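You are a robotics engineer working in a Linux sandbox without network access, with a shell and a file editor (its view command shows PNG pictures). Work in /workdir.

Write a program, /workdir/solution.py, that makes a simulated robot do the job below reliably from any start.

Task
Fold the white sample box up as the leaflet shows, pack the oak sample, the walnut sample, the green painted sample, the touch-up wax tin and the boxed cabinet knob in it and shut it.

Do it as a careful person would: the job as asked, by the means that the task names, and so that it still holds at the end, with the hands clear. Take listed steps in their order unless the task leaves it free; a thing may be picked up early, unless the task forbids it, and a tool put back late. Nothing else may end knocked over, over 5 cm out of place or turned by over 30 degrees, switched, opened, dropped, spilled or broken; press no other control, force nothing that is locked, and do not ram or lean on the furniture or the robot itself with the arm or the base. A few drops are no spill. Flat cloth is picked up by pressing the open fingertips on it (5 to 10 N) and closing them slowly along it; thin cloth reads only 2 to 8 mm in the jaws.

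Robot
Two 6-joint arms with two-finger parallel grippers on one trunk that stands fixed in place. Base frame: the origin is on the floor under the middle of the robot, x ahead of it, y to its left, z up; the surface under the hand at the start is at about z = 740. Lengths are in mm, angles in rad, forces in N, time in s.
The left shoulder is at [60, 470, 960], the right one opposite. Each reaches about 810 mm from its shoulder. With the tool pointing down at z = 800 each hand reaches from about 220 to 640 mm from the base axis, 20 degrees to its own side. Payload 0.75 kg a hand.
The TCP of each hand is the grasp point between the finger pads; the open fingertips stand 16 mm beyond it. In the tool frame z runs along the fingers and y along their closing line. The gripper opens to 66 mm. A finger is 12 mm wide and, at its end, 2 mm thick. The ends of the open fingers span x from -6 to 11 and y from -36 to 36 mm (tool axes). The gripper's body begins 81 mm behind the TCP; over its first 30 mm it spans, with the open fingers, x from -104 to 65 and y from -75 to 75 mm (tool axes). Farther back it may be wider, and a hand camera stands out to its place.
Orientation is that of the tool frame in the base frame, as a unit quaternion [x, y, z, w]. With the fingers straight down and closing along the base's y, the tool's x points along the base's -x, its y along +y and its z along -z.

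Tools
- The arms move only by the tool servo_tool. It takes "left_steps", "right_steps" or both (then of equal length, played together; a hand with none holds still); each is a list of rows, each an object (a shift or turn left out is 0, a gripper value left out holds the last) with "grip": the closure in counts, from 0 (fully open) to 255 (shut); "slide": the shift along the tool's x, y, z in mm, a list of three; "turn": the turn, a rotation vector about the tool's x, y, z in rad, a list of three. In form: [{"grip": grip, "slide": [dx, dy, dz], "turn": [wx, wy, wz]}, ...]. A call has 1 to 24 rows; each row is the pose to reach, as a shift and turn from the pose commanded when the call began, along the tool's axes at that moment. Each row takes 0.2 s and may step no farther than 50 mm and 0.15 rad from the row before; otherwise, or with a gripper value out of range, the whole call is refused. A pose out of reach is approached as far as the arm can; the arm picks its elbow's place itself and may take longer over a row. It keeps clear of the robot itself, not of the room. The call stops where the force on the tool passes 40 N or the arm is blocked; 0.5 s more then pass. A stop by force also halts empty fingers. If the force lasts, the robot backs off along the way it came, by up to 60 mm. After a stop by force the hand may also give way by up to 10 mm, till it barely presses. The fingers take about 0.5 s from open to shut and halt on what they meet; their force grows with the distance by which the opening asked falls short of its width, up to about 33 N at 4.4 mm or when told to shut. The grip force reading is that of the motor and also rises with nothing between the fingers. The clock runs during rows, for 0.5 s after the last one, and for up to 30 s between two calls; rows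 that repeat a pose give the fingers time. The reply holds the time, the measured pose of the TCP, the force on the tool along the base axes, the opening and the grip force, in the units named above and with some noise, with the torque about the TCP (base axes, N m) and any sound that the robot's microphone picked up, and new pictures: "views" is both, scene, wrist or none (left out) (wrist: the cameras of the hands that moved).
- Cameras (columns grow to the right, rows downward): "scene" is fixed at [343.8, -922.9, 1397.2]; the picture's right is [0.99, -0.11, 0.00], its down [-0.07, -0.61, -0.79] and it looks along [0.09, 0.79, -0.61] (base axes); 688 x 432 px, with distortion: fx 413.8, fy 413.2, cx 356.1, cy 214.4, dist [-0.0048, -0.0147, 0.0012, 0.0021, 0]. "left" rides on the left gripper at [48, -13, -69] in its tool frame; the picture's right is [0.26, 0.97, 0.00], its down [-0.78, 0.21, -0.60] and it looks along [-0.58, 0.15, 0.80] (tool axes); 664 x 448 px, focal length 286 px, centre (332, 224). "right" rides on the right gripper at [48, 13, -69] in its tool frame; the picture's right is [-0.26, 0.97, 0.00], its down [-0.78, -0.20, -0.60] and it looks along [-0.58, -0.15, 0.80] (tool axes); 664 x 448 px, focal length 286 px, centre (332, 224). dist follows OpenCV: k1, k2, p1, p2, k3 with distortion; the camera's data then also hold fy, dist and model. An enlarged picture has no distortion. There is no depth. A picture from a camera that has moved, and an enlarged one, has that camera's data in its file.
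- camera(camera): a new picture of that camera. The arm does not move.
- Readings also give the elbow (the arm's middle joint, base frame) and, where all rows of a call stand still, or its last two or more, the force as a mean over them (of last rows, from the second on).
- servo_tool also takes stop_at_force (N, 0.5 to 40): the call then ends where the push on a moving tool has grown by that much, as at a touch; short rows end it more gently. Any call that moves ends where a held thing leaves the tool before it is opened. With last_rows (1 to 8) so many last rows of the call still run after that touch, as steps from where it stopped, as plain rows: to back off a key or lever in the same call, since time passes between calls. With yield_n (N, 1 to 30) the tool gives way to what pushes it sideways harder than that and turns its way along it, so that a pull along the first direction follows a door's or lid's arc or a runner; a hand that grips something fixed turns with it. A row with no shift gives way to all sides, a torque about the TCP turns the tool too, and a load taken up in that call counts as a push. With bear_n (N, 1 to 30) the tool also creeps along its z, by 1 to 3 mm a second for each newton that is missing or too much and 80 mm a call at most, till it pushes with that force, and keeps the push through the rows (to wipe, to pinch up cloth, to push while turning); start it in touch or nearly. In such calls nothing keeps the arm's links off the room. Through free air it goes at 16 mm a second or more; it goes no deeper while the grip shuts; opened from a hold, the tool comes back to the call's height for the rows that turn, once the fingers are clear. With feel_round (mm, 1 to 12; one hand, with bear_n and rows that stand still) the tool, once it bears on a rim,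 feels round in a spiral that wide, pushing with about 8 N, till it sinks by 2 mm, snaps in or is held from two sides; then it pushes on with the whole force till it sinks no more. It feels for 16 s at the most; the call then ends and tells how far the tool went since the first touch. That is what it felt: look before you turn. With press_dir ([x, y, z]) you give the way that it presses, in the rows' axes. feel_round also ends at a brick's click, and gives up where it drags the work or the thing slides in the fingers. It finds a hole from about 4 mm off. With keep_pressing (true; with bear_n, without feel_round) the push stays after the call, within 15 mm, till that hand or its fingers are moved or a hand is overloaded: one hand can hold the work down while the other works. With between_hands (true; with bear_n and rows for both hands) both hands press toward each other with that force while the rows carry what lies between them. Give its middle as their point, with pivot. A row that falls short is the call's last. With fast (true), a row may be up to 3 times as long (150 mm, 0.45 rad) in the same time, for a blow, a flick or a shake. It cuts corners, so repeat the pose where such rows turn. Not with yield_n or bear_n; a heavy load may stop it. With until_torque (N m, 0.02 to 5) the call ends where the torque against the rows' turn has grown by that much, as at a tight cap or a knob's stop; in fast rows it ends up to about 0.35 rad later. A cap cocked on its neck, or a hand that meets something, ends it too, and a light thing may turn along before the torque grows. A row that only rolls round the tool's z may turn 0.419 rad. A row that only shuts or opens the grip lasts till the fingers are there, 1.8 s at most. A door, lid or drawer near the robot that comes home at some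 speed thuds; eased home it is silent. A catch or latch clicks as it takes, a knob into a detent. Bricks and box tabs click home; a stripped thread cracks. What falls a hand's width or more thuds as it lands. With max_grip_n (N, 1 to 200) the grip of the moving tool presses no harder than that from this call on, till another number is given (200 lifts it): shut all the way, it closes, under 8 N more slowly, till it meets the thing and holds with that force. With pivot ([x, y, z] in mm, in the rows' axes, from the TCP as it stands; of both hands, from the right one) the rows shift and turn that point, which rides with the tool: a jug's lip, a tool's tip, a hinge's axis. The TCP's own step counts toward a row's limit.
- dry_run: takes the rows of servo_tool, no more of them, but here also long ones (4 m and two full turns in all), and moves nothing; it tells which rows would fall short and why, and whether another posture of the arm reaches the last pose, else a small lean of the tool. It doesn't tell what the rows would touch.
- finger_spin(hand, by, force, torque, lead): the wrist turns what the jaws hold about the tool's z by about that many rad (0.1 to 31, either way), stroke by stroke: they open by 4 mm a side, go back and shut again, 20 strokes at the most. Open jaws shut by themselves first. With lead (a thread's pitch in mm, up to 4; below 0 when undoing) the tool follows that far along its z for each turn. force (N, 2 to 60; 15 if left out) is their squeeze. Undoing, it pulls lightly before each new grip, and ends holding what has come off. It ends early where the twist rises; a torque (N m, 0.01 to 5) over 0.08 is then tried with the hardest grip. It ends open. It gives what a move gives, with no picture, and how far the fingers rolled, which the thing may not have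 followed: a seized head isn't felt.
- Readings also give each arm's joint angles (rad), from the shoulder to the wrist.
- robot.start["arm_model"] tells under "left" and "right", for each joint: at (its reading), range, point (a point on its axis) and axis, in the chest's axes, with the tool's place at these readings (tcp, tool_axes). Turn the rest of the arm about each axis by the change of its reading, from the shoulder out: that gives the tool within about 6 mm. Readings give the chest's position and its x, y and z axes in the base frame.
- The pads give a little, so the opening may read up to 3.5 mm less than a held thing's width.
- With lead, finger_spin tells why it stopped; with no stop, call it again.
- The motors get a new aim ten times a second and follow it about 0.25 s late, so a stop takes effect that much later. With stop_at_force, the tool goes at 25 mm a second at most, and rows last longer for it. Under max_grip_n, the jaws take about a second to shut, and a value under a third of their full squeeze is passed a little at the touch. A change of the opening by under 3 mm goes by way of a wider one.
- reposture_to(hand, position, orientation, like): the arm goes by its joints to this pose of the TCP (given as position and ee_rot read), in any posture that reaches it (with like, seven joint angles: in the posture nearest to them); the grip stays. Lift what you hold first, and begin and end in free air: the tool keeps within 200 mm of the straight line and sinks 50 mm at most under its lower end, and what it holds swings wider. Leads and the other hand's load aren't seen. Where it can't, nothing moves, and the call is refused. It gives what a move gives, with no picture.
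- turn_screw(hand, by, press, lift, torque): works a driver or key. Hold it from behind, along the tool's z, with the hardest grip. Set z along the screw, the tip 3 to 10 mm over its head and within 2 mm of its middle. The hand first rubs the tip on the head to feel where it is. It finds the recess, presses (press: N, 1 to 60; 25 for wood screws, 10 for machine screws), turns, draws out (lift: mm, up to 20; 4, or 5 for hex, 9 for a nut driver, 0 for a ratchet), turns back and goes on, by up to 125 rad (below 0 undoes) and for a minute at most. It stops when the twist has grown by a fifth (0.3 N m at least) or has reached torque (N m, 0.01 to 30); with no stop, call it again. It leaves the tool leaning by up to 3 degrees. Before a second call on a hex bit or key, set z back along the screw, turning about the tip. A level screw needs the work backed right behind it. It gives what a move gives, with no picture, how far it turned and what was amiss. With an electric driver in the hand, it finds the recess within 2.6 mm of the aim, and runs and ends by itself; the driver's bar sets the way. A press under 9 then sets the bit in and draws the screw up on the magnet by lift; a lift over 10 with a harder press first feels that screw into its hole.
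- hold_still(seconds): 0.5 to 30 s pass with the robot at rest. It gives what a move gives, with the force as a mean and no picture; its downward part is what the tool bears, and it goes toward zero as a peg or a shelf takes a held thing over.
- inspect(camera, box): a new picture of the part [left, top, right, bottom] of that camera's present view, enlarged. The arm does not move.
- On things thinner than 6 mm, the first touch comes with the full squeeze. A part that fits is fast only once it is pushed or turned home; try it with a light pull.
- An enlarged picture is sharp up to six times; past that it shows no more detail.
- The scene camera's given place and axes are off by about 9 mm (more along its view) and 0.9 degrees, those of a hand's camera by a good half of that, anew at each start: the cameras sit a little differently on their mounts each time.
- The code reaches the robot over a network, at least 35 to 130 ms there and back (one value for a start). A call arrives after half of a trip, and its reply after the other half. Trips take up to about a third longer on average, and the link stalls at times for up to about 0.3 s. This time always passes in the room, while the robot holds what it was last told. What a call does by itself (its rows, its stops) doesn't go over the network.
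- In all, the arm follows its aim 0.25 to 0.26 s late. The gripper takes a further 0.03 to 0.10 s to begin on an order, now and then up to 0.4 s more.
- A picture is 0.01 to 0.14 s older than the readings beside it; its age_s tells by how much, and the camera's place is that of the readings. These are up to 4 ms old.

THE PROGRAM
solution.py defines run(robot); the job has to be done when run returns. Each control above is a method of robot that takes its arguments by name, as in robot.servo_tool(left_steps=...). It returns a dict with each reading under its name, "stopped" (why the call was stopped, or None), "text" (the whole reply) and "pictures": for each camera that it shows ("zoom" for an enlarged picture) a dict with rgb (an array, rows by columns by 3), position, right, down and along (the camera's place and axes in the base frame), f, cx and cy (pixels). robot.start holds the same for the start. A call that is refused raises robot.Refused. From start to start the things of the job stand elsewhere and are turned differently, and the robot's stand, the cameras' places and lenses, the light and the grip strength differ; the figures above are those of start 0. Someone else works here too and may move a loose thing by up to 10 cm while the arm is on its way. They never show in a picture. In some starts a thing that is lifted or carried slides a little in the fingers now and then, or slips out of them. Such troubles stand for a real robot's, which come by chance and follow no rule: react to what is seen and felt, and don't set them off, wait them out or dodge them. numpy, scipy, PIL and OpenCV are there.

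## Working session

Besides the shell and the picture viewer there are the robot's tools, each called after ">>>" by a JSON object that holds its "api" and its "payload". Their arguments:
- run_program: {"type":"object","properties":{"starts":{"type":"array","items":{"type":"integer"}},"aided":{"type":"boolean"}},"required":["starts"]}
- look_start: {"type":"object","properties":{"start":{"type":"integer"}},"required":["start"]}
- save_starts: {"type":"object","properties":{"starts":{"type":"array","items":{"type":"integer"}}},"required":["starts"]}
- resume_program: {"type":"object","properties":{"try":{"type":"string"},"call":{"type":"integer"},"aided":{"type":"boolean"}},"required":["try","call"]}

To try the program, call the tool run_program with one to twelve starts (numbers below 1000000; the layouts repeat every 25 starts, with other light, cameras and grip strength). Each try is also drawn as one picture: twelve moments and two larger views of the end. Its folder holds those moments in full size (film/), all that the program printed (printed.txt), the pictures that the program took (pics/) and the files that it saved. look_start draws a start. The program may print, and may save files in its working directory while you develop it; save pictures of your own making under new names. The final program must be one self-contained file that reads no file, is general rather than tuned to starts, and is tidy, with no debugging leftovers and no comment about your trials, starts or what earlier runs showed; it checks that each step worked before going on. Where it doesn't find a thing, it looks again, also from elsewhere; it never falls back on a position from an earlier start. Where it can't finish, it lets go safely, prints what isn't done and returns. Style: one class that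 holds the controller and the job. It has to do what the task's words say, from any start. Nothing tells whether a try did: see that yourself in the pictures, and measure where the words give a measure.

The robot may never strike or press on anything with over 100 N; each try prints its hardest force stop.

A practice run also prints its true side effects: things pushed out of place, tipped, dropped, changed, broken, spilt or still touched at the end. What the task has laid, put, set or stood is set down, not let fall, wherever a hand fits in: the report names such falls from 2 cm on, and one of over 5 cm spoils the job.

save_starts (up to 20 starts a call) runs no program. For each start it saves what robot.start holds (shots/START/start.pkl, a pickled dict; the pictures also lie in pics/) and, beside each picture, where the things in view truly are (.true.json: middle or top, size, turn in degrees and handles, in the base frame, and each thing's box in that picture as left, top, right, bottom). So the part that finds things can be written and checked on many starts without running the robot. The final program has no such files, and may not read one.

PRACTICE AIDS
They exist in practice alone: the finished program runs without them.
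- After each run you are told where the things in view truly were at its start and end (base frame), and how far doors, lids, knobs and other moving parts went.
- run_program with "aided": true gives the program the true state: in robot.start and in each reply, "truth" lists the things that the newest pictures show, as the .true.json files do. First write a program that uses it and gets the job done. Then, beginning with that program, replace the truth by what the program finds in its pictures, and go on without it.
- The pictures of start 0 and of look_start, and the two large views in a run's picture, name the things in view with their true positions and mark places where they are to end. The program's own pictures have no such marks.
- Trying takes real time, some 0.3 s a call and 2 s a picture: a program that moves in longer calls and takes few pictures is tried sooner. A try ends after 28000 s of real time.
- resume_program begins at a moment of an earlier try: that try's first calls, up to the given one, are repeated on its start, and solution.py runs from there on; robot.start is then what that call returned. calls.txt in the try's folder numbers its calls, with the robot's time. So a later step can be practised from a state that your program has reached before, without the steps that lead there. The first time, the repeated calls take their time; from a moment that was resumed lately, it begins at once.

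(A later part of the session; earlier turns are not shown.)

```bash
cd /workdir/dev; cat p4_look.py p8_dev.py
```

```text
    # ------------------------------------------------------------------ looking about

    def viewpoint(self, hand, target, distance, out=10, side=0, roll=0):
        """A point from which a hand's camera sees a place, leaning as near to the wish as the arm can, or None."""
        obstacles = self.obstacles()
        for change, farther in sorted(product(range(-40, 50, 10), (0, 40, 90, 160)), key=lambda c: abs(c[0]) + c[1] / 2):
            back = pose(np.eye(3), np.multiply([0.25, 0, -1], distance + farther))
            point = pointing(hand, target, out + change, side, roll) @ back, OPEN, NO_FORCE
            found = self.survey(hand, [point])
            if found and found[1] > 8 and point[0][2, 3] > TABLE + 55 and self.apart(found[0], obstacles) > 25:
                return point
        return None

    def look(self, points):
        """Views from those of these viewpoints that there are."""
        points = {hand: point for hand, point in points.items() if point}
        if not points:
            return []
        self.swing(points)
        return self.pictures(*points)

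    def overview(self):
        """Views of the whole table from high above it."""
        views = []
        for waist, shoulder in ((0.75, -0.55), (0.1, -0.55), (0.1, -0.15), (0.5, -0.15), (0.95, -0.1)):
            q = np.array([waist, shoulder, 1.55 - shoulder, 0, 1.55, 0])
            self.travel({hand: q * MIRROR[hand] for hand in HANDS}, dict.fromkeys(HANDS, OPEN))
            views += self.pictures(*HANDS)
        return views

    def find_blank(self, views):
        """Finds the flat blank, with its lid to either side; the box's frame is mirrored if it is to the right."""
        options = []
        for way in (1, -1):
            self.box, self.errors = pose(np.diag([1.0, way, 1]), [400, 0, TABLE]), {h: np.zeros(18) for h in HANDS}
            self.match_box(views, np.radians(np.arange(-90, 90, 4)), 260)
            self.fit(views, (35, 35, 25, 25, 15, 15, 8, 4), arms=True)
            found, shown = self.agreement(views)
            options.append((found / (shown + 10), way, self.box, self.errors))
        share, way, self.box, self.errors = max(options)
        self.back, self.front = HANDS[::way]
        return share > 0.6

    def calibrate(self, views):
        """Views the blank's rim from many sides, and so finds the errors of the arms and their cameras."""
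        for hand in HANDS:
            self.rest(OTHER[hand])
            for u, v, *manner in ((-40, -150, 90, 20, 0, 60), (0, -150, 110, 20, -30, 30), (0, 90, 130, 30, 0, 80),
                                  (0, -60, 190, 45, 0, 0), (0, -150, 110, 20, 30, -30), (80, -130, 80, 20, 0, -20),
                                  (40, -170, 80, -5, 0, -90)):
                target = apply(self.box, [u, v if hand == self.front else 160 - v, 0])
                views += self.look({hand: self.viewpoint(hand, target, *manner)})
            self.learn_camera([view for view in views if view.hand == hand])
        self.fit(views, (25, 25, 15, 15, 8, 4, 3), arms=True)
        found, shown = self.agreement(views)
        return found > 0.7 * shown

    def sight_thing(self, name, view):
        """The places where a view shows a thing: rows of how well it fits, and its pose."""
        (kind, *_, height), eye = THINGS[name], self.camera_at(view.hand, view.q)[:3, 3]
        patches = cv2.morphologyEx(np.uint8(self.kinds(view) == kind), cv2.MORPH_OPEN, np.ones((2, 2)))
        inner, sightings = cv2.erode(view.clear, np.ones((5, 5))), []
        for contour in cv2.findContours(patches, cv2.RETR_EXTERNAL, cv2.CHAIN_APPROX_SIMPLE)[0]:
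            pixels = cv2.convexHull(contour)[:, 0]
            rays = np.c_[(pixels - view.centre) / view.f, np.ones(len(pixels))] @ self.camera_at(view.hand, view.q)[:3, :3].T
            seen = np.float32(eye + rays * (TABLE + height - eye[2]) / np.minimum(rays[:, 2:], -0.01))[:, :2].copy()
            area, middle = cv2.contourArea(seen), (seen.min(axis=0) + seen.max(axis=0)) / 2
            if not 500 < area < 9000 or self.on_table(middle) < 0:
                continue

            def misfit(x):
                ways = apply(pose(rot_z(x[2] / 30), [*x[:2], TABLE]), coloured_corners(name)) - eye
                model = cv2.convexHull(np.float32(eye + ways * (TABLE + height - eye[2]) / ways[:, 2:])[:, :2].copy())
                shared = cv2.intersectConvexConvex(model, seen)[0]
                return -min(1, shared / (cv2.contourArea(model) + area - shared))

            guess = min((np.r_[middle, 30 * angle] for angle in np.arange(0, np.pi, 0.1)), key=misfit)
            best = minimize(misfit, guess, method="Nelder-Mead",
                            options={"initial_simplex": guess + 5 * np.eye(4, 3), "xatol": 0.2, "fatol": 0.01})
            place = pose(rot_z(best.x[2] / 30), [*best.x[:2], TABLE])
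            whole = (inner[pixels[:, 1], pixels[:, 0]].all()
                     and self.first_card(eye, apply(place, thing_points(name) * [1.1, 1.1, 1])).min() > 1)
            sightings.append((-best.fun * (1 if whole else 0.7), place))
        return sightings

    def map_table(self, views):
        """Finds the table's outline and the leaflet that stands on it."""
        maps = np.array([self.from_above(view) for view in views])
        blank = panel_at(apply(np.linalg.inv(self.box), GROUND.reshape(-1, 3))).reshape(maps.shape[1:]) > 0
        bare = (maps == BARE).any(axis=0)
        free = cv2.morphologyEx(np.uint8(bare) | cv2.dilate(np.uint8(blank), np.ones((3, 3))), cv2.MORPH_OPEN, np.ones((9, 9)))
        parts = cv2.connectedComponents(free)[1]
        beside = cv2.dilate(np.uint8(blank), np.ones((9, 9))) == 0
        self.table = cv2.convexHull(np.float32(GROUND[(parts == np.median(parts[blank])) & beside, :2]))
        top = cv2.fillConvexPoly(np.zeros_like(free), np.int32(cell_of(self.table)), 1)
        chart = np.float32((maps == CARD).any(axis=0) & ~bare & ~blank) * top - (bare | blank)
        strip = np.array(mirrored([(50, -LEAFLET_WIDTH / 2), (50, LEAFLET_WIDTH / 2)]))
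        angle, place = best_match(chart, [strip], 24, np.radians(np.arange(-30, 31, 1.5)),
                                  cv2.erode(top, np.ones((1, 51))) > 0)
        if chart[tuple(np.int32(cell_of(place))[::-1])] > 0:
            self.leaflet = pose(rot_z(angle), place) @ pose(np.eye(3), [-50, 0, 0])

    def note_things(self, views):
        """Notes the things that these views show well, and gives their names."""
        noted = []
        for name in THINGS:
            sightings = [sighting for view in views for sighting in self.sight_thing(name, view)]
            quality, place = max(sightings, key=lambda sighting: sighting[0], default=(0, None))
            if quality > 0.76:
                self.things[name] = place
                noted.append(name)
        return noted

    def get_bearings(self):
        """Finds the blank, the errors of the arms, the table and the things."""
        views = self.overview()
        for hand in HANDS:
            self.learn_camera([view for view in views if view.hand == hand])
        if not self.find_blank(views):
            return False
        self.map_table(views)
        if not self.calibrate(list(views)):
            return False
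        self.map_table(views)
        self.note_things(views)
        return True

    def steady_panels(self, creases=()):
        """The panels that hang neither on these creases nor on a lid that swings free."""
        steady = ["floor"]
        for name, panel in PANELS.items():
            if panel[0] in steady and name not in creases and not (name == "back" and self.lid_up):
                steady.append(name)
        return steady

    def follow_box(self, views, creases=()):
        """Fits the box's pose to the views, and keeps the result if most of its rims are found."""
        before, panels = self.box, self.steady_panels(creases)
        self.fit(views, (25, 25, 12, 6, 3), panels=panels)
        found, shown = self.agreement(views, panels)
        if found < 0.6 * shown + 3:
            self.box = before
        return self.box is not before

    def track_box(self, views, creases=()):
        """Finds the box near its last place, and searches out the angles of these creases."""
        before = self.box
        if not self.follow_box(views, creases):
            self.match_box(views[:1], np.radians(np.arange(-36, 37, 3)), 130)
            if not self.follow_box(views, creases):
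                self.box = before
                raise Unfinished("the box is not in sight")
        for name in creases:
            expected, scores = self.angles[name], {}
            for angle in sorted({*range(-44, 140, 4), expected}):
                if angle >= 0 or name in EARS:
                    self.angles[name] = angle
                    found, shown = self.agreement(views, [name], 4)
                    scores[angle] = 1.6 * found - 0.6 * shown - abs(angle - expected) / 25
            self.angles[name] = max(scores, key=scores.get)
        loose = [name for name, angle in self.angles.items() if angle and not (self.locked and name in LOCKED)]
        self.fit(views, (5, 3, 3), [name for name in PANELS if name in loose or name in creases], self.steady_panels())

    def view_box(self, rear=90):
        """Views of the box from both hands, some way off; the back hand aims so far behind its middle."""
        for hand in HANDS:
            self.lift(hand)
        views = self.look({hand: self.viewpoint(hand, apply(self.box, (0, v, 20)), 235, 15)
                           for hand, v in ((self.front, -20), (self.back, rear))})
        if not views:
            raise Unfinished("the box is out of the cameras' reach")
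        return views

    def watch_box(self, creases=()):
        """Looks where the box is and how these creases stand; gives the names of the things seen."""
        views = self.view_box(240 if any(name in creases for name in WINGS + ["flap"]) else 90)
        self.track_box(views, creases)
        return self.note_things(views)

import pickle, json, os, time, re, zlib, sys
np.set_printoptions(precision=1, suppress=True, linewidth=200)
SHORT={'left side':'LS','right side':'RS','left front ear':'LFE','right front ear':'RFE','left back ear':'LBE','right back ear':'RBE','front wall':'FW','wall top':'WT','inner wall':'IW','back wall':'BW','lid':'LID','left lid wing':'LW','right lid wing':'RW','lid flap':'FLAP'}
def mine(k,m):
    s={'L':-m,'R':m}.get(k[0])
    return {'FW':'front','WT':'top','IW':'inner','BW':'back','LID':'lid','FLAP':'flap'}.get(k) or (('side',s) if k[1]=='S' else ('wing',s) if k[1]=='W' else ('ear',s,1 if k[1]=='B' else -1))
class Counting:
    def __init__(self,robot): self._r=robot;self.start=robot.start;self.Refused=robot.Refused;self.calls=0;self.truth={};self.fresh={}
    def __getattr__(self,k):
        def f(**a):
            r=getattr(self._r,k)(**a);self.calls+=1
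            if r.get('pictures') and r.get('truth'): self.fresh={t['name'].replace('white sample box','').strip():t for t in r['truth']};self.truth.update(self.fresh)
            return r
        return f
class Stop(Exception): pass
class Dev(BoxPacker):
    snaps=True;until=99;limit=99
    def __init__(s,robot):
        super().__init__(Counting(robot));s.out=open('notes.txt','w');s.n=0;s.scene=None;s.states={};s.stage=0;s.depth=0;s.nv=0
        if STATE:
            d=pickle.loads(zlib.decompress(STATE));s.robot.calls=d.pop('calls');s.__dict__.update(d);s.depth=0
        s.fails=0
    def dump(s):
        d={k:v for k,v in s.__dict__.items() if k not in('robot','out','states','reading','until','snaps','limit','trace')};d['calls']=s.robot.calls
        return zlib.compress(pickle.dumps(d))
    def save(s): s.states[s.n]=s.dump();pickle.dump(s.states,open('states.pkl','wb'))
    def keep(s,views,*extra):
        s.nv+=1;pickle.dump((s.dump(),[{**v.__dict__,'rgb':cv2.imencode('.png',v.rgb)[1],'kinds':None,'clear':None} for v in views],extra),open('v%03d.pkl'%s.nv,'wb'))
    def note(s,*a): print('t%.0f'%s.reading['time_s'],*a,file=s.out,flush=True)
    def local(s,h): return apply(np.linalg.inv(s.box),s.tip(h)[:3,3])
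    def play(s,tracks,**k):
        try: super().play(tracks,**k)
        except Unfinished as e: s.note('STOP',e,[(s.local(h),s.reading[h+'_ft_force']) for h in HANDS],*['\n'+l for l in s.reading['text'].splitlines() if 'reach' in l]);raise
        finally:
            if 'heard' in s.reading['text']: s.note('heard',s.reading['text'].partition('heard')[2].splitlines()[0])
    def true_pose(s):
        T=s.robot.fresh;m=np.sign(np.linalg.det(s.box))
        if '' not in T: return None
        M={'left side':(-111.5,0),'right side':(111.5,0),'front wall':(0,-91.5),'back wall':(0,91.5)}
        X=np.array([(0,0)]+[M[k] for k in M if k in T]);Y=np.array([T['']['centre'][:2]]+[T[k]['pivot'][:2] for k in M if k in T])
        x=X-X.mean(0);y=Y-Y.mean(0);a=np.radians(T['']['yaw'])
        a=np.arctan2((x[:,0]*y[:,1]-x[:,1]*y[:,0]).sum()+4000*np.sin(a),(x*y).sum()+4000*np.cos(a))
        return pose(rot_z(a)@np.diag([m,1,1]),[*(Y.mean(0)-rot_z(a)[:2,:2]@X.mean(0)),TABLE])
    def compare(s,all=False,show=()):
        T=s.robot.fresh;m=int(np.sign(np.linalg.det(s.box)));B=s.true_pose();yaw=lambda B:np.degrees(np.arctan2(B[1,0],B[0,0]))
        x='box %.0f %.0f %.1f'%(*s.box[:2,3],yaw(s.box))
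        if B is not None: x+=' err %.1f %.1f %.1f'%(*(s.box-B)[:2,3],yaw(s.box)-yaw(B))+(' tilt%d'%T['']['tilt'] if T['']['tilt']>1 else '')
        for k,a in SHORT.items():
            p=s.angles[mine(a,m)]
            if k in T and (abs(T[k]['now']-p)>4 or mine(a,m) in show or all and abs(T[k]['now'])>1): x+=' %s%.0f/%.0f'%(a,p,T[k]['now'])
            elif mine(a,m) in show: x+=' %s%.0f/?'%(a,p)
        return x
    def snap(s,tag,centre=(0,40,40),size=260,say=False):
        if s.scene is None: s.scene={k:v for k,v in s.robot.start['pictures']['scene'].items() if k!='rgb'}
        s.n+=1
        if s.snaps:
            sc=s.scene;c=apply(s.box,centre)-sc['position'];z=c@sc['along'];u=c@sc['right']/z*sc['f']+sc['cx'];v=c@sc['down']/z*sc['f']+sc['cy'];w=size/z*sc['f']
            r=s.robot.inspect(camera='scene',box=[int(max(0,u-w)),int(max(0,v-w)),int(min(688,u+w)),int(min(432,v+w))])
            cv2.imwrite('s%03d_%s.jpg'%(s.n,re.sub(r'\W+','_',tag)),r['pictures']['zoom']['rgb'][...,::-1])
            if say: s.note('  #%d'%s.n,tag,s.compare())
        s.save()
    def move(s,ways,*a,**k):
        super().move(ways,*a,**k);f=sys._getframe(1);by=(f.f_back if f.f_code.co_name=='go' else f).f_code.co_name
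        if by in s.trace: s.snap(by,(0,0,60),200,say=True);s.note('     ',*[(s.local(h),s.jaws(h)) for h in HANDS])
    trace=()
    def wait(s,t):
        super().wait(t);s.snap(sys._getframe(1).f_code.co_name,say=True)
    def track_box(s,views,creases=()):
        s.keep(views,creases)
        try: super().track_box(views,creases)
        finally: s.note('  v%d'%s.nv,sys._getframe(1).f_code.co_name[:5],s.compare(show=creases),'ag %.0f/%.0f'%s.agreement(views))
    def follow_box(s,views,*a):
        by=sys._getframe(1).f_code.co_name
        if by!='track_box': s.keep(views,())
        r=super().follow_box(views,*a)
        if by!='track_box' or not r: s.note('  v%d'%s.nv,by[:5] if r else 'LOST',s.compare(),'ag %.0f/%.0f'%s.agreement(views))
        return r
    def looks_shut(s):
        r=super().looks_shut();s.note('  shut?',r,s.compare(show=['back','lid','flap']));return r
    def note_things(s,views):
        before=dict(s.things);by=sys._getframe(1).f_code.co_name
        if by!='watch_box': s.keep(views)
        r=super().note_things(views);x=[]
        for n in r:
            t=s.robot.fresh.get(n);P=s.things[n];e=np.r_[P[:2,3]-t['centre'][:2],0 if 'tin' in n else (np.degrees(np.arctan2(P[1,0],P[0,0]))-t['yaw']+90)%180-90] if t else np.zeros(3)
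            if by!='watch_box' and n==getattr(s,'cur',n) or np.abs(e).max()>9 or n not in before or gap(before[n],P)[0]>15: x.append('%s %.0f %.0f err %s'%(n[:4],*P[:2,3],e if t else '?'))
        if x or by!='watch_box': s.note('  v%d'%s.nv,by[:5],'; '.join(x))
        return r
    def find_thing(s,name): s.cur=name;super().find_thing(name)
    def carry(s,name,plan,rise):
        s.cur=name;s.note('  carry',name[:4],plan[0],plan[1][:2,3],plan[2][:2,3]);super().carry(name,plan,rise)
    def fetch(s,name,k): s.note('  fetch',name[:4]);super().fetch(name,k)
    def drag_box(s,p): s.note('  drag to %.0f %.0f %.0f'%(*p[-1][:2,3],np.degrees(np.arcsin(p[-1][1,0]))));super().drag_box(p)
    def tow_box(s,p): s.note('  tow to %.0f %.0f %.0f'%(*p[:2,3],np.degrees(np.arcsin(p[1,0]))));super().tow_box(p)
    def map_table(s,views):
        super().map_table(views);s.keep(views)
    def stages(s): return list(super().stages())[s.stage:s.until]
    def attempt(s,what,step,*a):
        def logged():
            if s.depth==1: s.snap(what)
            s.note('>'*s.depth,what,'#%d'%s.n)
            try: r=step()
            except Unfinished as e:
                s.note('!!',what,e);s.snap('trouble',say=True);s.fails+=1
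                if s.fails>=s.limit: raise Stop
                raise
            if not r and s.depth==1:
                s.note('!! not done');s.fails+=1
                if s.fails>=s.limit: s.snap('undone',say=True);raise Stop
            return r
        s.depth+=1
        try: super().attempt(what,logged,*a)
        finally: s.depth-=1
        if s.depth==0: s.stage+=1
    def run(s):
        try: super().run()
        except Stop: return
        s.snap('end');s.note('END #%d'%s.n,s.compare(True),{k[:4]:apply(np.linalg.inv(s.true_pose()),t['centre']).round().tolist() for k,t in s.robot.truth.items() if k in THINGS} if s.true_pose() is not None else '')
```

```bash
cd /workdir/dev; cat p5_fold.py
```

```text
    # ------------------------------------------------------------------ ways round the card

    def fork(self, hand, crease, way, lean):
        """Makes points for jaws that stand across a crease. A point gives the outer fingertip's place (with a
        span below 0 the inner one's), the jaws' tilt, their span and the force, and another opening if need be."""
        way, slant = np.array([*way, 0.0]), leaning(*lean) + UP
        sign = way[1] or way[0] * (-1 if hand == self.front else 1)

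        def point(out, z, tilt=0, span=60, inward=0, down=0, opening=None):
            cos, sin = cos_sin(tilt)
            across = way * cos + UP * sin
            place = np.array([*crease, z + 5 * np.linalg.norm(slant)]) + way * out - across * span / 2
            return self.at(place, way * sin - UP * cos + slant, sign * across,
                           abs(span) if opening is None else opening, -way * inward - UP * down)
        return point

    def wall_fork(self, u=0):
        return self.fork(self.front, (u, -91.5), (0, -1), (5, 0))

    def flap_fork(self, name):
        """The hand, the fork and a sketch of the way for a flap, with the least lean that reaches well."""
        at_front, shift, leans, width = FLAPS[name]
        hand, options = self.front if at_front else self.back, []
        for lean in leans:
            fork = self.fork(hand, np.add(PANELS[name][1], shift), PANELS[name][2], lean)
            sketch = [fork(width + 4, 85, -5), fork(width + 6, 0, -5), fork(-3, 3, 27, -width, opening=OPEN),
                      fork(0, 45, -5), fork(-40 if name != "flap" else -15, 25, -5), fork(20, 80)]
            options.append((min(self.margin(hand, sketch), 12), hand, fork, sketch))
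            if options[-1][0] == 12:
                break
        return max(options, key=lambda option: option[0])[1:]

    def ear_finger(self, name):
        """The hand, makers of points beside and on an ear, and a sketch of the way that sweeps it round."""
        _, side, end = name
        hand, options = self.back if end > 0 else self.front, []
        for lean in (15, 20, 26, 30):
            def beside(u, v, z, force=NO_FORCE, lean=lean):
                return self.at((side * (u - 30), end * v, z), leaning(0, -end * lean), (end, 0, 0), 60, force * [side, end, 1])

            def on(angle, z=8, force=0, beside=beside):
                cos, sin = cos_sin(angle)
                off = 1.5 + 5 * abs(sin)
                return beside(112 - 50 * sin + off * cos, 88.2 + 50 * cos + off * sin, z, -force * np.array([cos, sin, 0]))

            sketch = [beside(150, 105, 85), beside(150, 105, 8), on(-10), on(45), on(100), on(150), beside(140, 70, 42)]
            options.append((min(self.margin(hand, sketch), 12), hand, beside, on, sketch))
            if options[-1][0] == 12:
                break
        return max(options, key=lambda option: option[0])[1:]

    def on_lid(self, back, lid, radius, lean, force=0, forward=0, off=0):
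        """A point for the back hand's shut fingers on the outside of the lid."""
        panel = folded({"back": back, "lid": lid})["lid"]
        return self.at(apply(panel, (0, 146.6 + radius, -2 - off)), leaning(8, -lean), (1, 0, 0), 0,
                       panel[:3, 2] * force - [0, forward, 0])

    def on_flap(self, rise, opening, depth=28):
        """A point for the back hand's jaws round the lid's flap, with the lid risen by so many degrees."""
        panel = folded({"back": max(0, rise - 9), "lid": min(rise, 12), "flap": self.angles["flap"] + 3 - rise / 5})["flap"]
        return self.at(apply(panel, (0, 319.7 + depth, 1.5)), -panel[:3, 1], -panel[:3, 2], opening)

    def sketch(self, step):
        """Some points for each hand that outline a step."""
        wall = self.wall_fork()
        if step == "lid":
            return {self.front: [wall(12, 85, 0, 30), wall(2, 30, 0, 10), wall(20, 35, -50, 0), wall(-15, 70, -62, 0)],
                    self.back: [self.on_flap(60, 0), self.on_flap(25, 36), self.on_flap(0, 36, 95), self.on_flap(0, 36),
                                self.on_lid(90, 68, 155, 50), self.on_lid(25, 0, 260, 30), self.on_lid(5, 0, 205, 50),
                                self.on_lid(22, 0, 135, 78), self.on_lid(88, 10, 145, 78)]}
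        hand, *_, points = self.ear_finger(step) if step in EARS else self.flap_fork(step)
        if step == "inner":
            points = points[:3] + [wall(-10, 70), wall(2, 20, 0, 10), wall(2, 36, -60, 48), wall(66, 9, -52, 52),
                                   wall(105, 36, -55, 48)]
        holds = [apply(self.box, (*place, 5)) for place in holding_places(step)]
        nearest = min(holds, key=lambda place: np.linalg.norm(place - SHOULDER[OTHER[hand]]))
        lean = np.interp(np.linalg.norm((nearest - SHOULDER[OTHER[hand]])[:2]), [450, 620], [10, 34])
        return {hand: points, OTHER[hand]: [(pointing(OTHER[hand], nearest, lean), 0, NO_FORCE)]}

    # ------------------------------------------------------------------ placing the box

    @contextmanager
    def supposing(self, box):
        """Lets plans be made as if the box lay elsewhere."""
        true_box, self.box = self.box, box
        try:
            yield
        finally:
            self.box = true_box

    def box_at(self, x, y, yaw=0):
        """A pose of the box; y and the turn are mirrored with its frame."""
        mirror = np.diag([1.0, np.sign(np.linalg.det(self.box)), 1])
        return pose(mirror @ rot_z(np.radians(yaw)), mirror @ [x, y, TABLE])

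    def card_rim(self):
        """The rims of all panels as they stand, in the box's frame."""
        poses = np.linalg.inv(self.box) @ self.panel_poses()[RIMS[::2, 0].astype(int)]
        return np.einsum("nij,nj->ni", poses[:, :3, :2], RIMS[::2, 1:3]) + poses[:, :3, 3]

    def ease(self, step):
        """The least margin that the arms have in a step."""
        return min(self.margin(hand, points) for hand, points in self.sketch(step).items())

    def best_place(self, steps, home):
        """The pose near home that suits the first of these steps, and the next ones as far as may be."""
        rim, worth = self.card_rim(), {}

        def value(offset):
            if offset not in worth:
                with self.supposing(self.box_at(*np.add((*home, 0), offset))):
                    room = min(self.leaflet_room(apply(self.box, rim)).min() - 25, self.on_table(self.box[:3, 3]) - 115, 0)
                    eases = np.minimum([self.ease(step) for step in steps], 12)
                    worth[offset] = (eases[0] + room + 0.12 * np.maximum(eases[1:], -20).sum()
                                     - np.linalg.norm(np.multiply(offset, [0.02, 0.015, 0.15])))
            return worth[offset]

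        best = max(product((-30, 0, 30), (-60, 0, 60), [0]), key=value)
        while True:
            around = [tuple(np.add(best, sign * step)) for step in np.diag([6, 15, 3]) for sign in (1, -1)]
            last, best = best, max([best] + around, key=value)
            if best == last:
                return self.box_at(*np.add((*home, 0), best))

    def arrange(self, steps, home, within=80):
        """Sees to it that the box lies where the arms can do the first of these steps, with nothing in the way."""
        for attempt in range(5):
            if (self.ease(steps[0]) > 3 and close(self.box, self.box_at(*home), within, within / 450)
                    and self.leaflet_room(apply(self.box, self.card_rim())).min() > 15):
                break
            goal = self.best_place(steps, home)
            if close(self.box, goal, 5 + 2 * attempt, 0.025):
                break
            path, rim = [blend(self.box, goal, t) for t in np.linspace(0, 1, 8)], self.card_rim()
            swept = np.vstack([apply(box, rim[rim[:, 2] < 30] * [1, 1, 0] + 20 * UP) for box in path[2:]])
            self.make_way(np.c_[swept, np.full(len(swept), 5)])
            if self.locked:
                self.tow_box(goal)
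            else:
                self.drag_box(path)
            self.box = goal
            self.watch_box()
        swept = [self.survey(hand, points) for hand, points in self.sketch(steps[0]).items()]
        if not all(swept):
            raise Unfinished("the box is out of reach")
        self.make_way(np.vstack([balls for balls, _ in swept]))

    def grip_wall(self, force, down=0):
        """The front hand grips the locked front wall."""
        wall = self.wall_fork()
        self.rest(self.back)
        self.swing({self.front: wall(50, 130)})
        self.confirm_box(self.front)
        self.go(self.front, [wall(12, 85, 0, 30), wall(12, 30, 0, 30), *[wall(2, 30, 0, 10, opening=0)] * 4,
                             wall(2, 30, 0, 10, 0, down, 0)], max_grip_n=force)

    def tow_box(self, goal):
        """Slides the box over the table by its front wall."""
        wall = self.wall_fork()
        self.grip_wall(15)
        self.box = goal
        self.go(self.front, [wall(2, 30, 0, 10, opening=0)] * 2 + [wall(12, 30, 0, 30)] * 2, 80)

    def drag_box(self, path):
        """Slides the blank along a path, with one hand on its floor and one on its lid."""
        start, goal = path[0], path[-1]
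        card, grips = card_points(self.angles), {}
        for hand, rows in ((self.front, (-35, 0, 30)), (self.back, (260, 220, 180))):
            options = []
            for u, v, lean in product((0, -45, 45), rows, (0, 15, 30)):
                worst = 15
                for box in start, goal:
                    found = self.survey(hand, [(pointing(hand, apply(box, (u, v, z)), lean), 10, NO_FORCE) for z in (4, 85)])
                    worst = min(worst, found[1], self.apart(found[0], apply(box, card))) if found else -100
                options.append((worst - lean / 10 - abs(u) / 40 - abs(v - rows[0]) / 30, u, v, lean))
            grips[hand] = max(options)[1:]

        def points(hand, *stations):
            u, v, lean = grips[hand]
            pull = unit(apply(goal, (u, v, 0)) - apply(start, (u, v, 0)))
            return [(pointing(hand, apply(box, (u, v, z + lean / 12)), lean), 10, along * pull - down * UP)
                    for box, z, down, along in stations]

        self.swing({hand: points(hand, (start, 85, 0, 0))[0] for hand in HANDS})
        self.confirm_box(*HANDS)
        self.move({hand: points(hand, (start, 70, 0, 0), (start, 70, 0, 0), (start, 15, 0, 0), (start, 3, 0, 0),
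                                (start, 3, 5, 0)) for hand in HANDS})
        self.move({hand: points(hand, *((box, 3, 5, 3) for box in path + [goal]), (goal, 3, 0, 0), (goal, 20, 0, 0))
                   for hand in HANDS}, 40)

    def confirm_box(self, *hands):
        """Takes a last look before the hands go down, and ends the step if the box is not where it was."""
        before, views = self.box, self.pictures(*hands)
        ends, openings = dict(self.aim), dict(self.opening)
        if not (self.follow_box(views) and close(before, self.box, 10, 0.06)):
            self.box = before
            self.watch_box()
            if not close(before, self.box, 10, 0.06):
                raise Unfinished("the box has moved")
            self.travel(ends, openings)

    # ------------------------------------------------------------------ folding

    def take_hold(self, step, hand):
        """Brings a hand over its work, and the other one down on the card to hold it."""
        way, holder = self.sketch(step)[hand], OTHER[hand]
        shapes = [{step: angle} for angle in (90, 120, 150)] if step in SIDES + WINGS else [{}]
        _, place, fingers, across = self.holding_pose(holder, holding_places(step), self.survey(hand, way)[0], shapes)

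        def holding(z, force=0):
            return self.at((*place, z), fingers, across, 3, -force * UP)

        self.swing({holder: holding(85), hand: way[0]})
        self.confirm_box(hand)
        self.go(holder, [holding(15), holding(5), holding(5, 16)])

    def pry(self, name, hand, fork):
        """Lifts the edge of a flat flap off the table: the jaws clamp it across its width and tilt."""
        width = FLAPS[name][3]
        inset = 5 if name == "inner" else 7
        span = width + inset

        def clamp(opening, down=0, inward=0, out=0, rise=0, tilt=-3.2, span=span):
            return fork(out - inset, 3 + rise, tilt, -span, inward, down, opening)

        for _ in range(4):
            self.go(hand, [clamp(span, out=5, rise=8)], 90, max_grip_n=11)
            self.settle(hand)
            self.go(hand, [clamp(span, out=5), *[clamp(span, 3, 0, 5)] * 2, clamp(span, 3, 2.5, 1), *[clamp(span, 3, 4.5, -1)] * 2,
                           clamp(span, 10, 3), clamp(span, 17, 2), *[clamp(span - 20, 17, 2)] * 4], 40)
            self.go(hand, [clamp(span - 20, 17, 2, 2, 0, tilt, span - 2 - tilt / 12)
                           for tilt in (-2.4, -1.6, -0.5, 1, 3, *np.linspace(6, 28, 7))], 40)
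            caught = self.jaws(hand) > width - 7
            self.go(hand, [clamp(span - 20, rise=rise, tilt=28, span=span - 3) for rise in (0, 1)]
                    + [clamp(OPEN, rise=3, tilt=28, span=OPEN)] * 4 + [clamp(OPEN, 0, 0, 3, rise, 0, OPEN) for rise in (12, 65)], 80)
            self.angles[name] = 8.0 * caught
            self.follow_box(self.pictures(hand))
            if caught:
                return
        raise Unfinished("the flap does not come off the table")

    def fold_flap(self, name):
        """Folds a side, a wing or the lid's flap so far over that it springs back to about the angle aimed at."""
        least, aim = (52, 62) if name == "flap" else (84, 95)
        hand, fork, _ = self.flap_fork(name)
        width, angle = FLAPS[name][3], self.angles[name]
        top = min(168, 1.75 * aim - 8 + (8 if angle > 45 else 0))
        self.take_hold(name, hand)
        if angle < 5:
            self.pry(name, hand, fork)

        def under(angle, overlap, force):
            cos, sin = cos_sin(angle)
            return fork(width * cos + 1.5 * sin - 0.15 * overlap, max(0, width * sin - overlap), -4, inward=force)

        def against(angle, force=0):
            cos, sin = cos_sin(angle)
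            return fork((width - 10) * cos + 1.5 * sin, 1.5 + (width - 10) * sin - 1.5 * cos, 0, 60, force * sin, -force * cos)

        low = 0.122 * width
        if angle < 45:
            way = [fork(width + 8, 10, -4), fork(width + 5, 0, -4), fork(width + 4, 0, -4, down=3), fork(width, 0, -4, 60, 2, 3),
                   under(7, low, 3), under(15, low + 1, 3), under(23, low + 2, 3), under(33, low + 3, 3),
                   under(45, 10, 2), under(60, 10, 2)]
        else:
            way = [fork(width * cos_sin(angle)[0] + 15, z) for z in (75, width - 20)]
        self.go(hand, way + [against(a, np.interp(a, [75, 120, 150], [3, 5, 10])) for a in np.linspace(75, top, 6)])
        self.wait(5)
        self.go(hand, [against(a) for a in np.linspace(top - 15, min(70, top / 2), 4)] + [fork(32, 45, -4), fork(32, 80, -4)], 80)
        self.angles[name] = aim
        self.watch_box([name] + [ear for ear in EARS if PANELS[ear][0] == name])
        return self.angles[name] >= least

    def fold_ear(self, name):
        """Sweeps an ear round into the box, and eases its side wall upright again."""
        hand, beside, on, _ = self.ear_finger(name)
        angle = self.angles[name]
        self.take_hold(name, hand)
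        if angle < 30:
            way, top = [beside(150, 105, 8), beside(150, 130, 8)] + [on(a) for a in np.linspace(-10, 100, 7)], 150
        else:
            way, top = [on(angle - 25, 75), on(angle - 25), on(100)], 158
        self.go(hand, way + [on(a, force=1) for a in np.linspace(115, top, 3)])
        self.wait(3)
        self.go(hand, [on(a) for a in np.linspace(top, 65, 6)] + [on(65, 75)], 80)
        if hand == self.front:
            self.go(hand, [beside(u, 70, z) for u, z in ((140, 75), (140, 42), (111.5, 42), (111.5, 42), (132, 42), (132, 80))], 80)
        self.angles[name] = 90
        self.watch_box([PANELS[name][0], name])
        return self.angles[name] > 78

    def roll_front(self):
        """Curls the front wall up, and rolls its top and the inner wall over the ears till both tabs click home."""
        hand, fork, _ = self.flap_fork("inner")
        self.take_hold("inner", hand)
        if sum(self.angles[name] for name in FRONT_WALL) < 5:
            self.pry("inner", hand, fork)
        wall = self.wall_fork(-15)
        self.go(hand, [wall(123, 10, -4)], 90)
        self.go(hand, [wall(120, 0, -4), wall(118, 0, -4, down=3), wall(114, 0, -4, 60, 2, 3)]
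                + [wall(out, z, -4, 60, 2) for out, z in ((114, 0), (113, 8), (111, 16), (105, 30), (93, 48))], 40)
        self.go(hand, [wall(72, 68, -4, 60, 1), wall(45, 80, -2, 60, 1), wall(15, 85, 0, 60, 2), wall(-3, 80, 0, 60, 2, 2),
                       wall(-8, 70, 0, 60, 1, 3)], 50)
        self.go(hand, [wall(0, 58, down=4), wall(8, 45, down=5)], 40)
        self.wait(2)
        self.go(hand, [wall(12, 70), wall(20, 92), wall(70, 90), wall(110, 70, -30, 48), wall(105, 36, -55, 48)], 80)
        self.lock_front()
        self.angles.update(LOCKED)
        self.locked = self.clicks >= 2
        self.watch_box([] if self.locked else FRONT_WALL)
        return self.locked

    def lock_front(self):
        """One finger stands the front wall up from outside while the other draws the inner wall down and against it."""
        hand, wall = self.front, self.wall_fork()

        def round_wall(angle, down=0, opening=None):
            cos, sin = cos_sin(angle)
            low = np.interp(angle, [-35, 0, 30, 60], [38, 28, 22, 17])
            across, up = 7 + 43 * cos + 1.5 * sin, np.interp(angle, [0, 90], [60, 57]) - 43 * sin + 1.5 * cos - low
            return wall(2, low, -np.degrees(np.arctan2(up, across)), np.hypot(across, up), 4, down, opening)

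        def squeezing(tilt, span, down=0):
            return wall(2, 18, tilt, span, 2, down, 0)

        self.clicks = 0
        self.go(hand, [wall(66, 9, -52, 52), wall(42, 10, -52, 52, 1), wall(28, 24, -56, 52, 3), wall(2, 30, -60, 52, 5),
                       round_wall(-18)], 50, max_grip_n=200)
        self.go(hand, [round_wall(0, 5, 60)], 50)
        self.go(hand, [round_wall(10, 6, 60), round_wall(20, 8, 0), round_wall(30, 9, 0)], 30, max_grip_n=7)
        self.go(hand, [round_wall(angle, 10, 0) for angle in (40, 50, 60)], 20)
        self.go(hand, [wall(2, 18, 0, 30, 3, 4, 0), squeezing(4, 24)], 30, max_grip_n=12)
        self.go(hand, [squeezing(4, 16), squeezing(4, 10), squeezing(4, 10)], 30, max_grip_n=200)
        for tilt, down in [(-4, 0), (10, 8)] * 3:
            if self.clicks < 2:
                self.go(hand, [squeezing(tilt, 10, down)] * 3, 30)
        self.go(hand, [wall(1, 18, 3, 10, opening=0), *[wall(1, 18, 3, 10, opening=40)] * 3, wall(1, 85, 0, 10, opening=40)])
```

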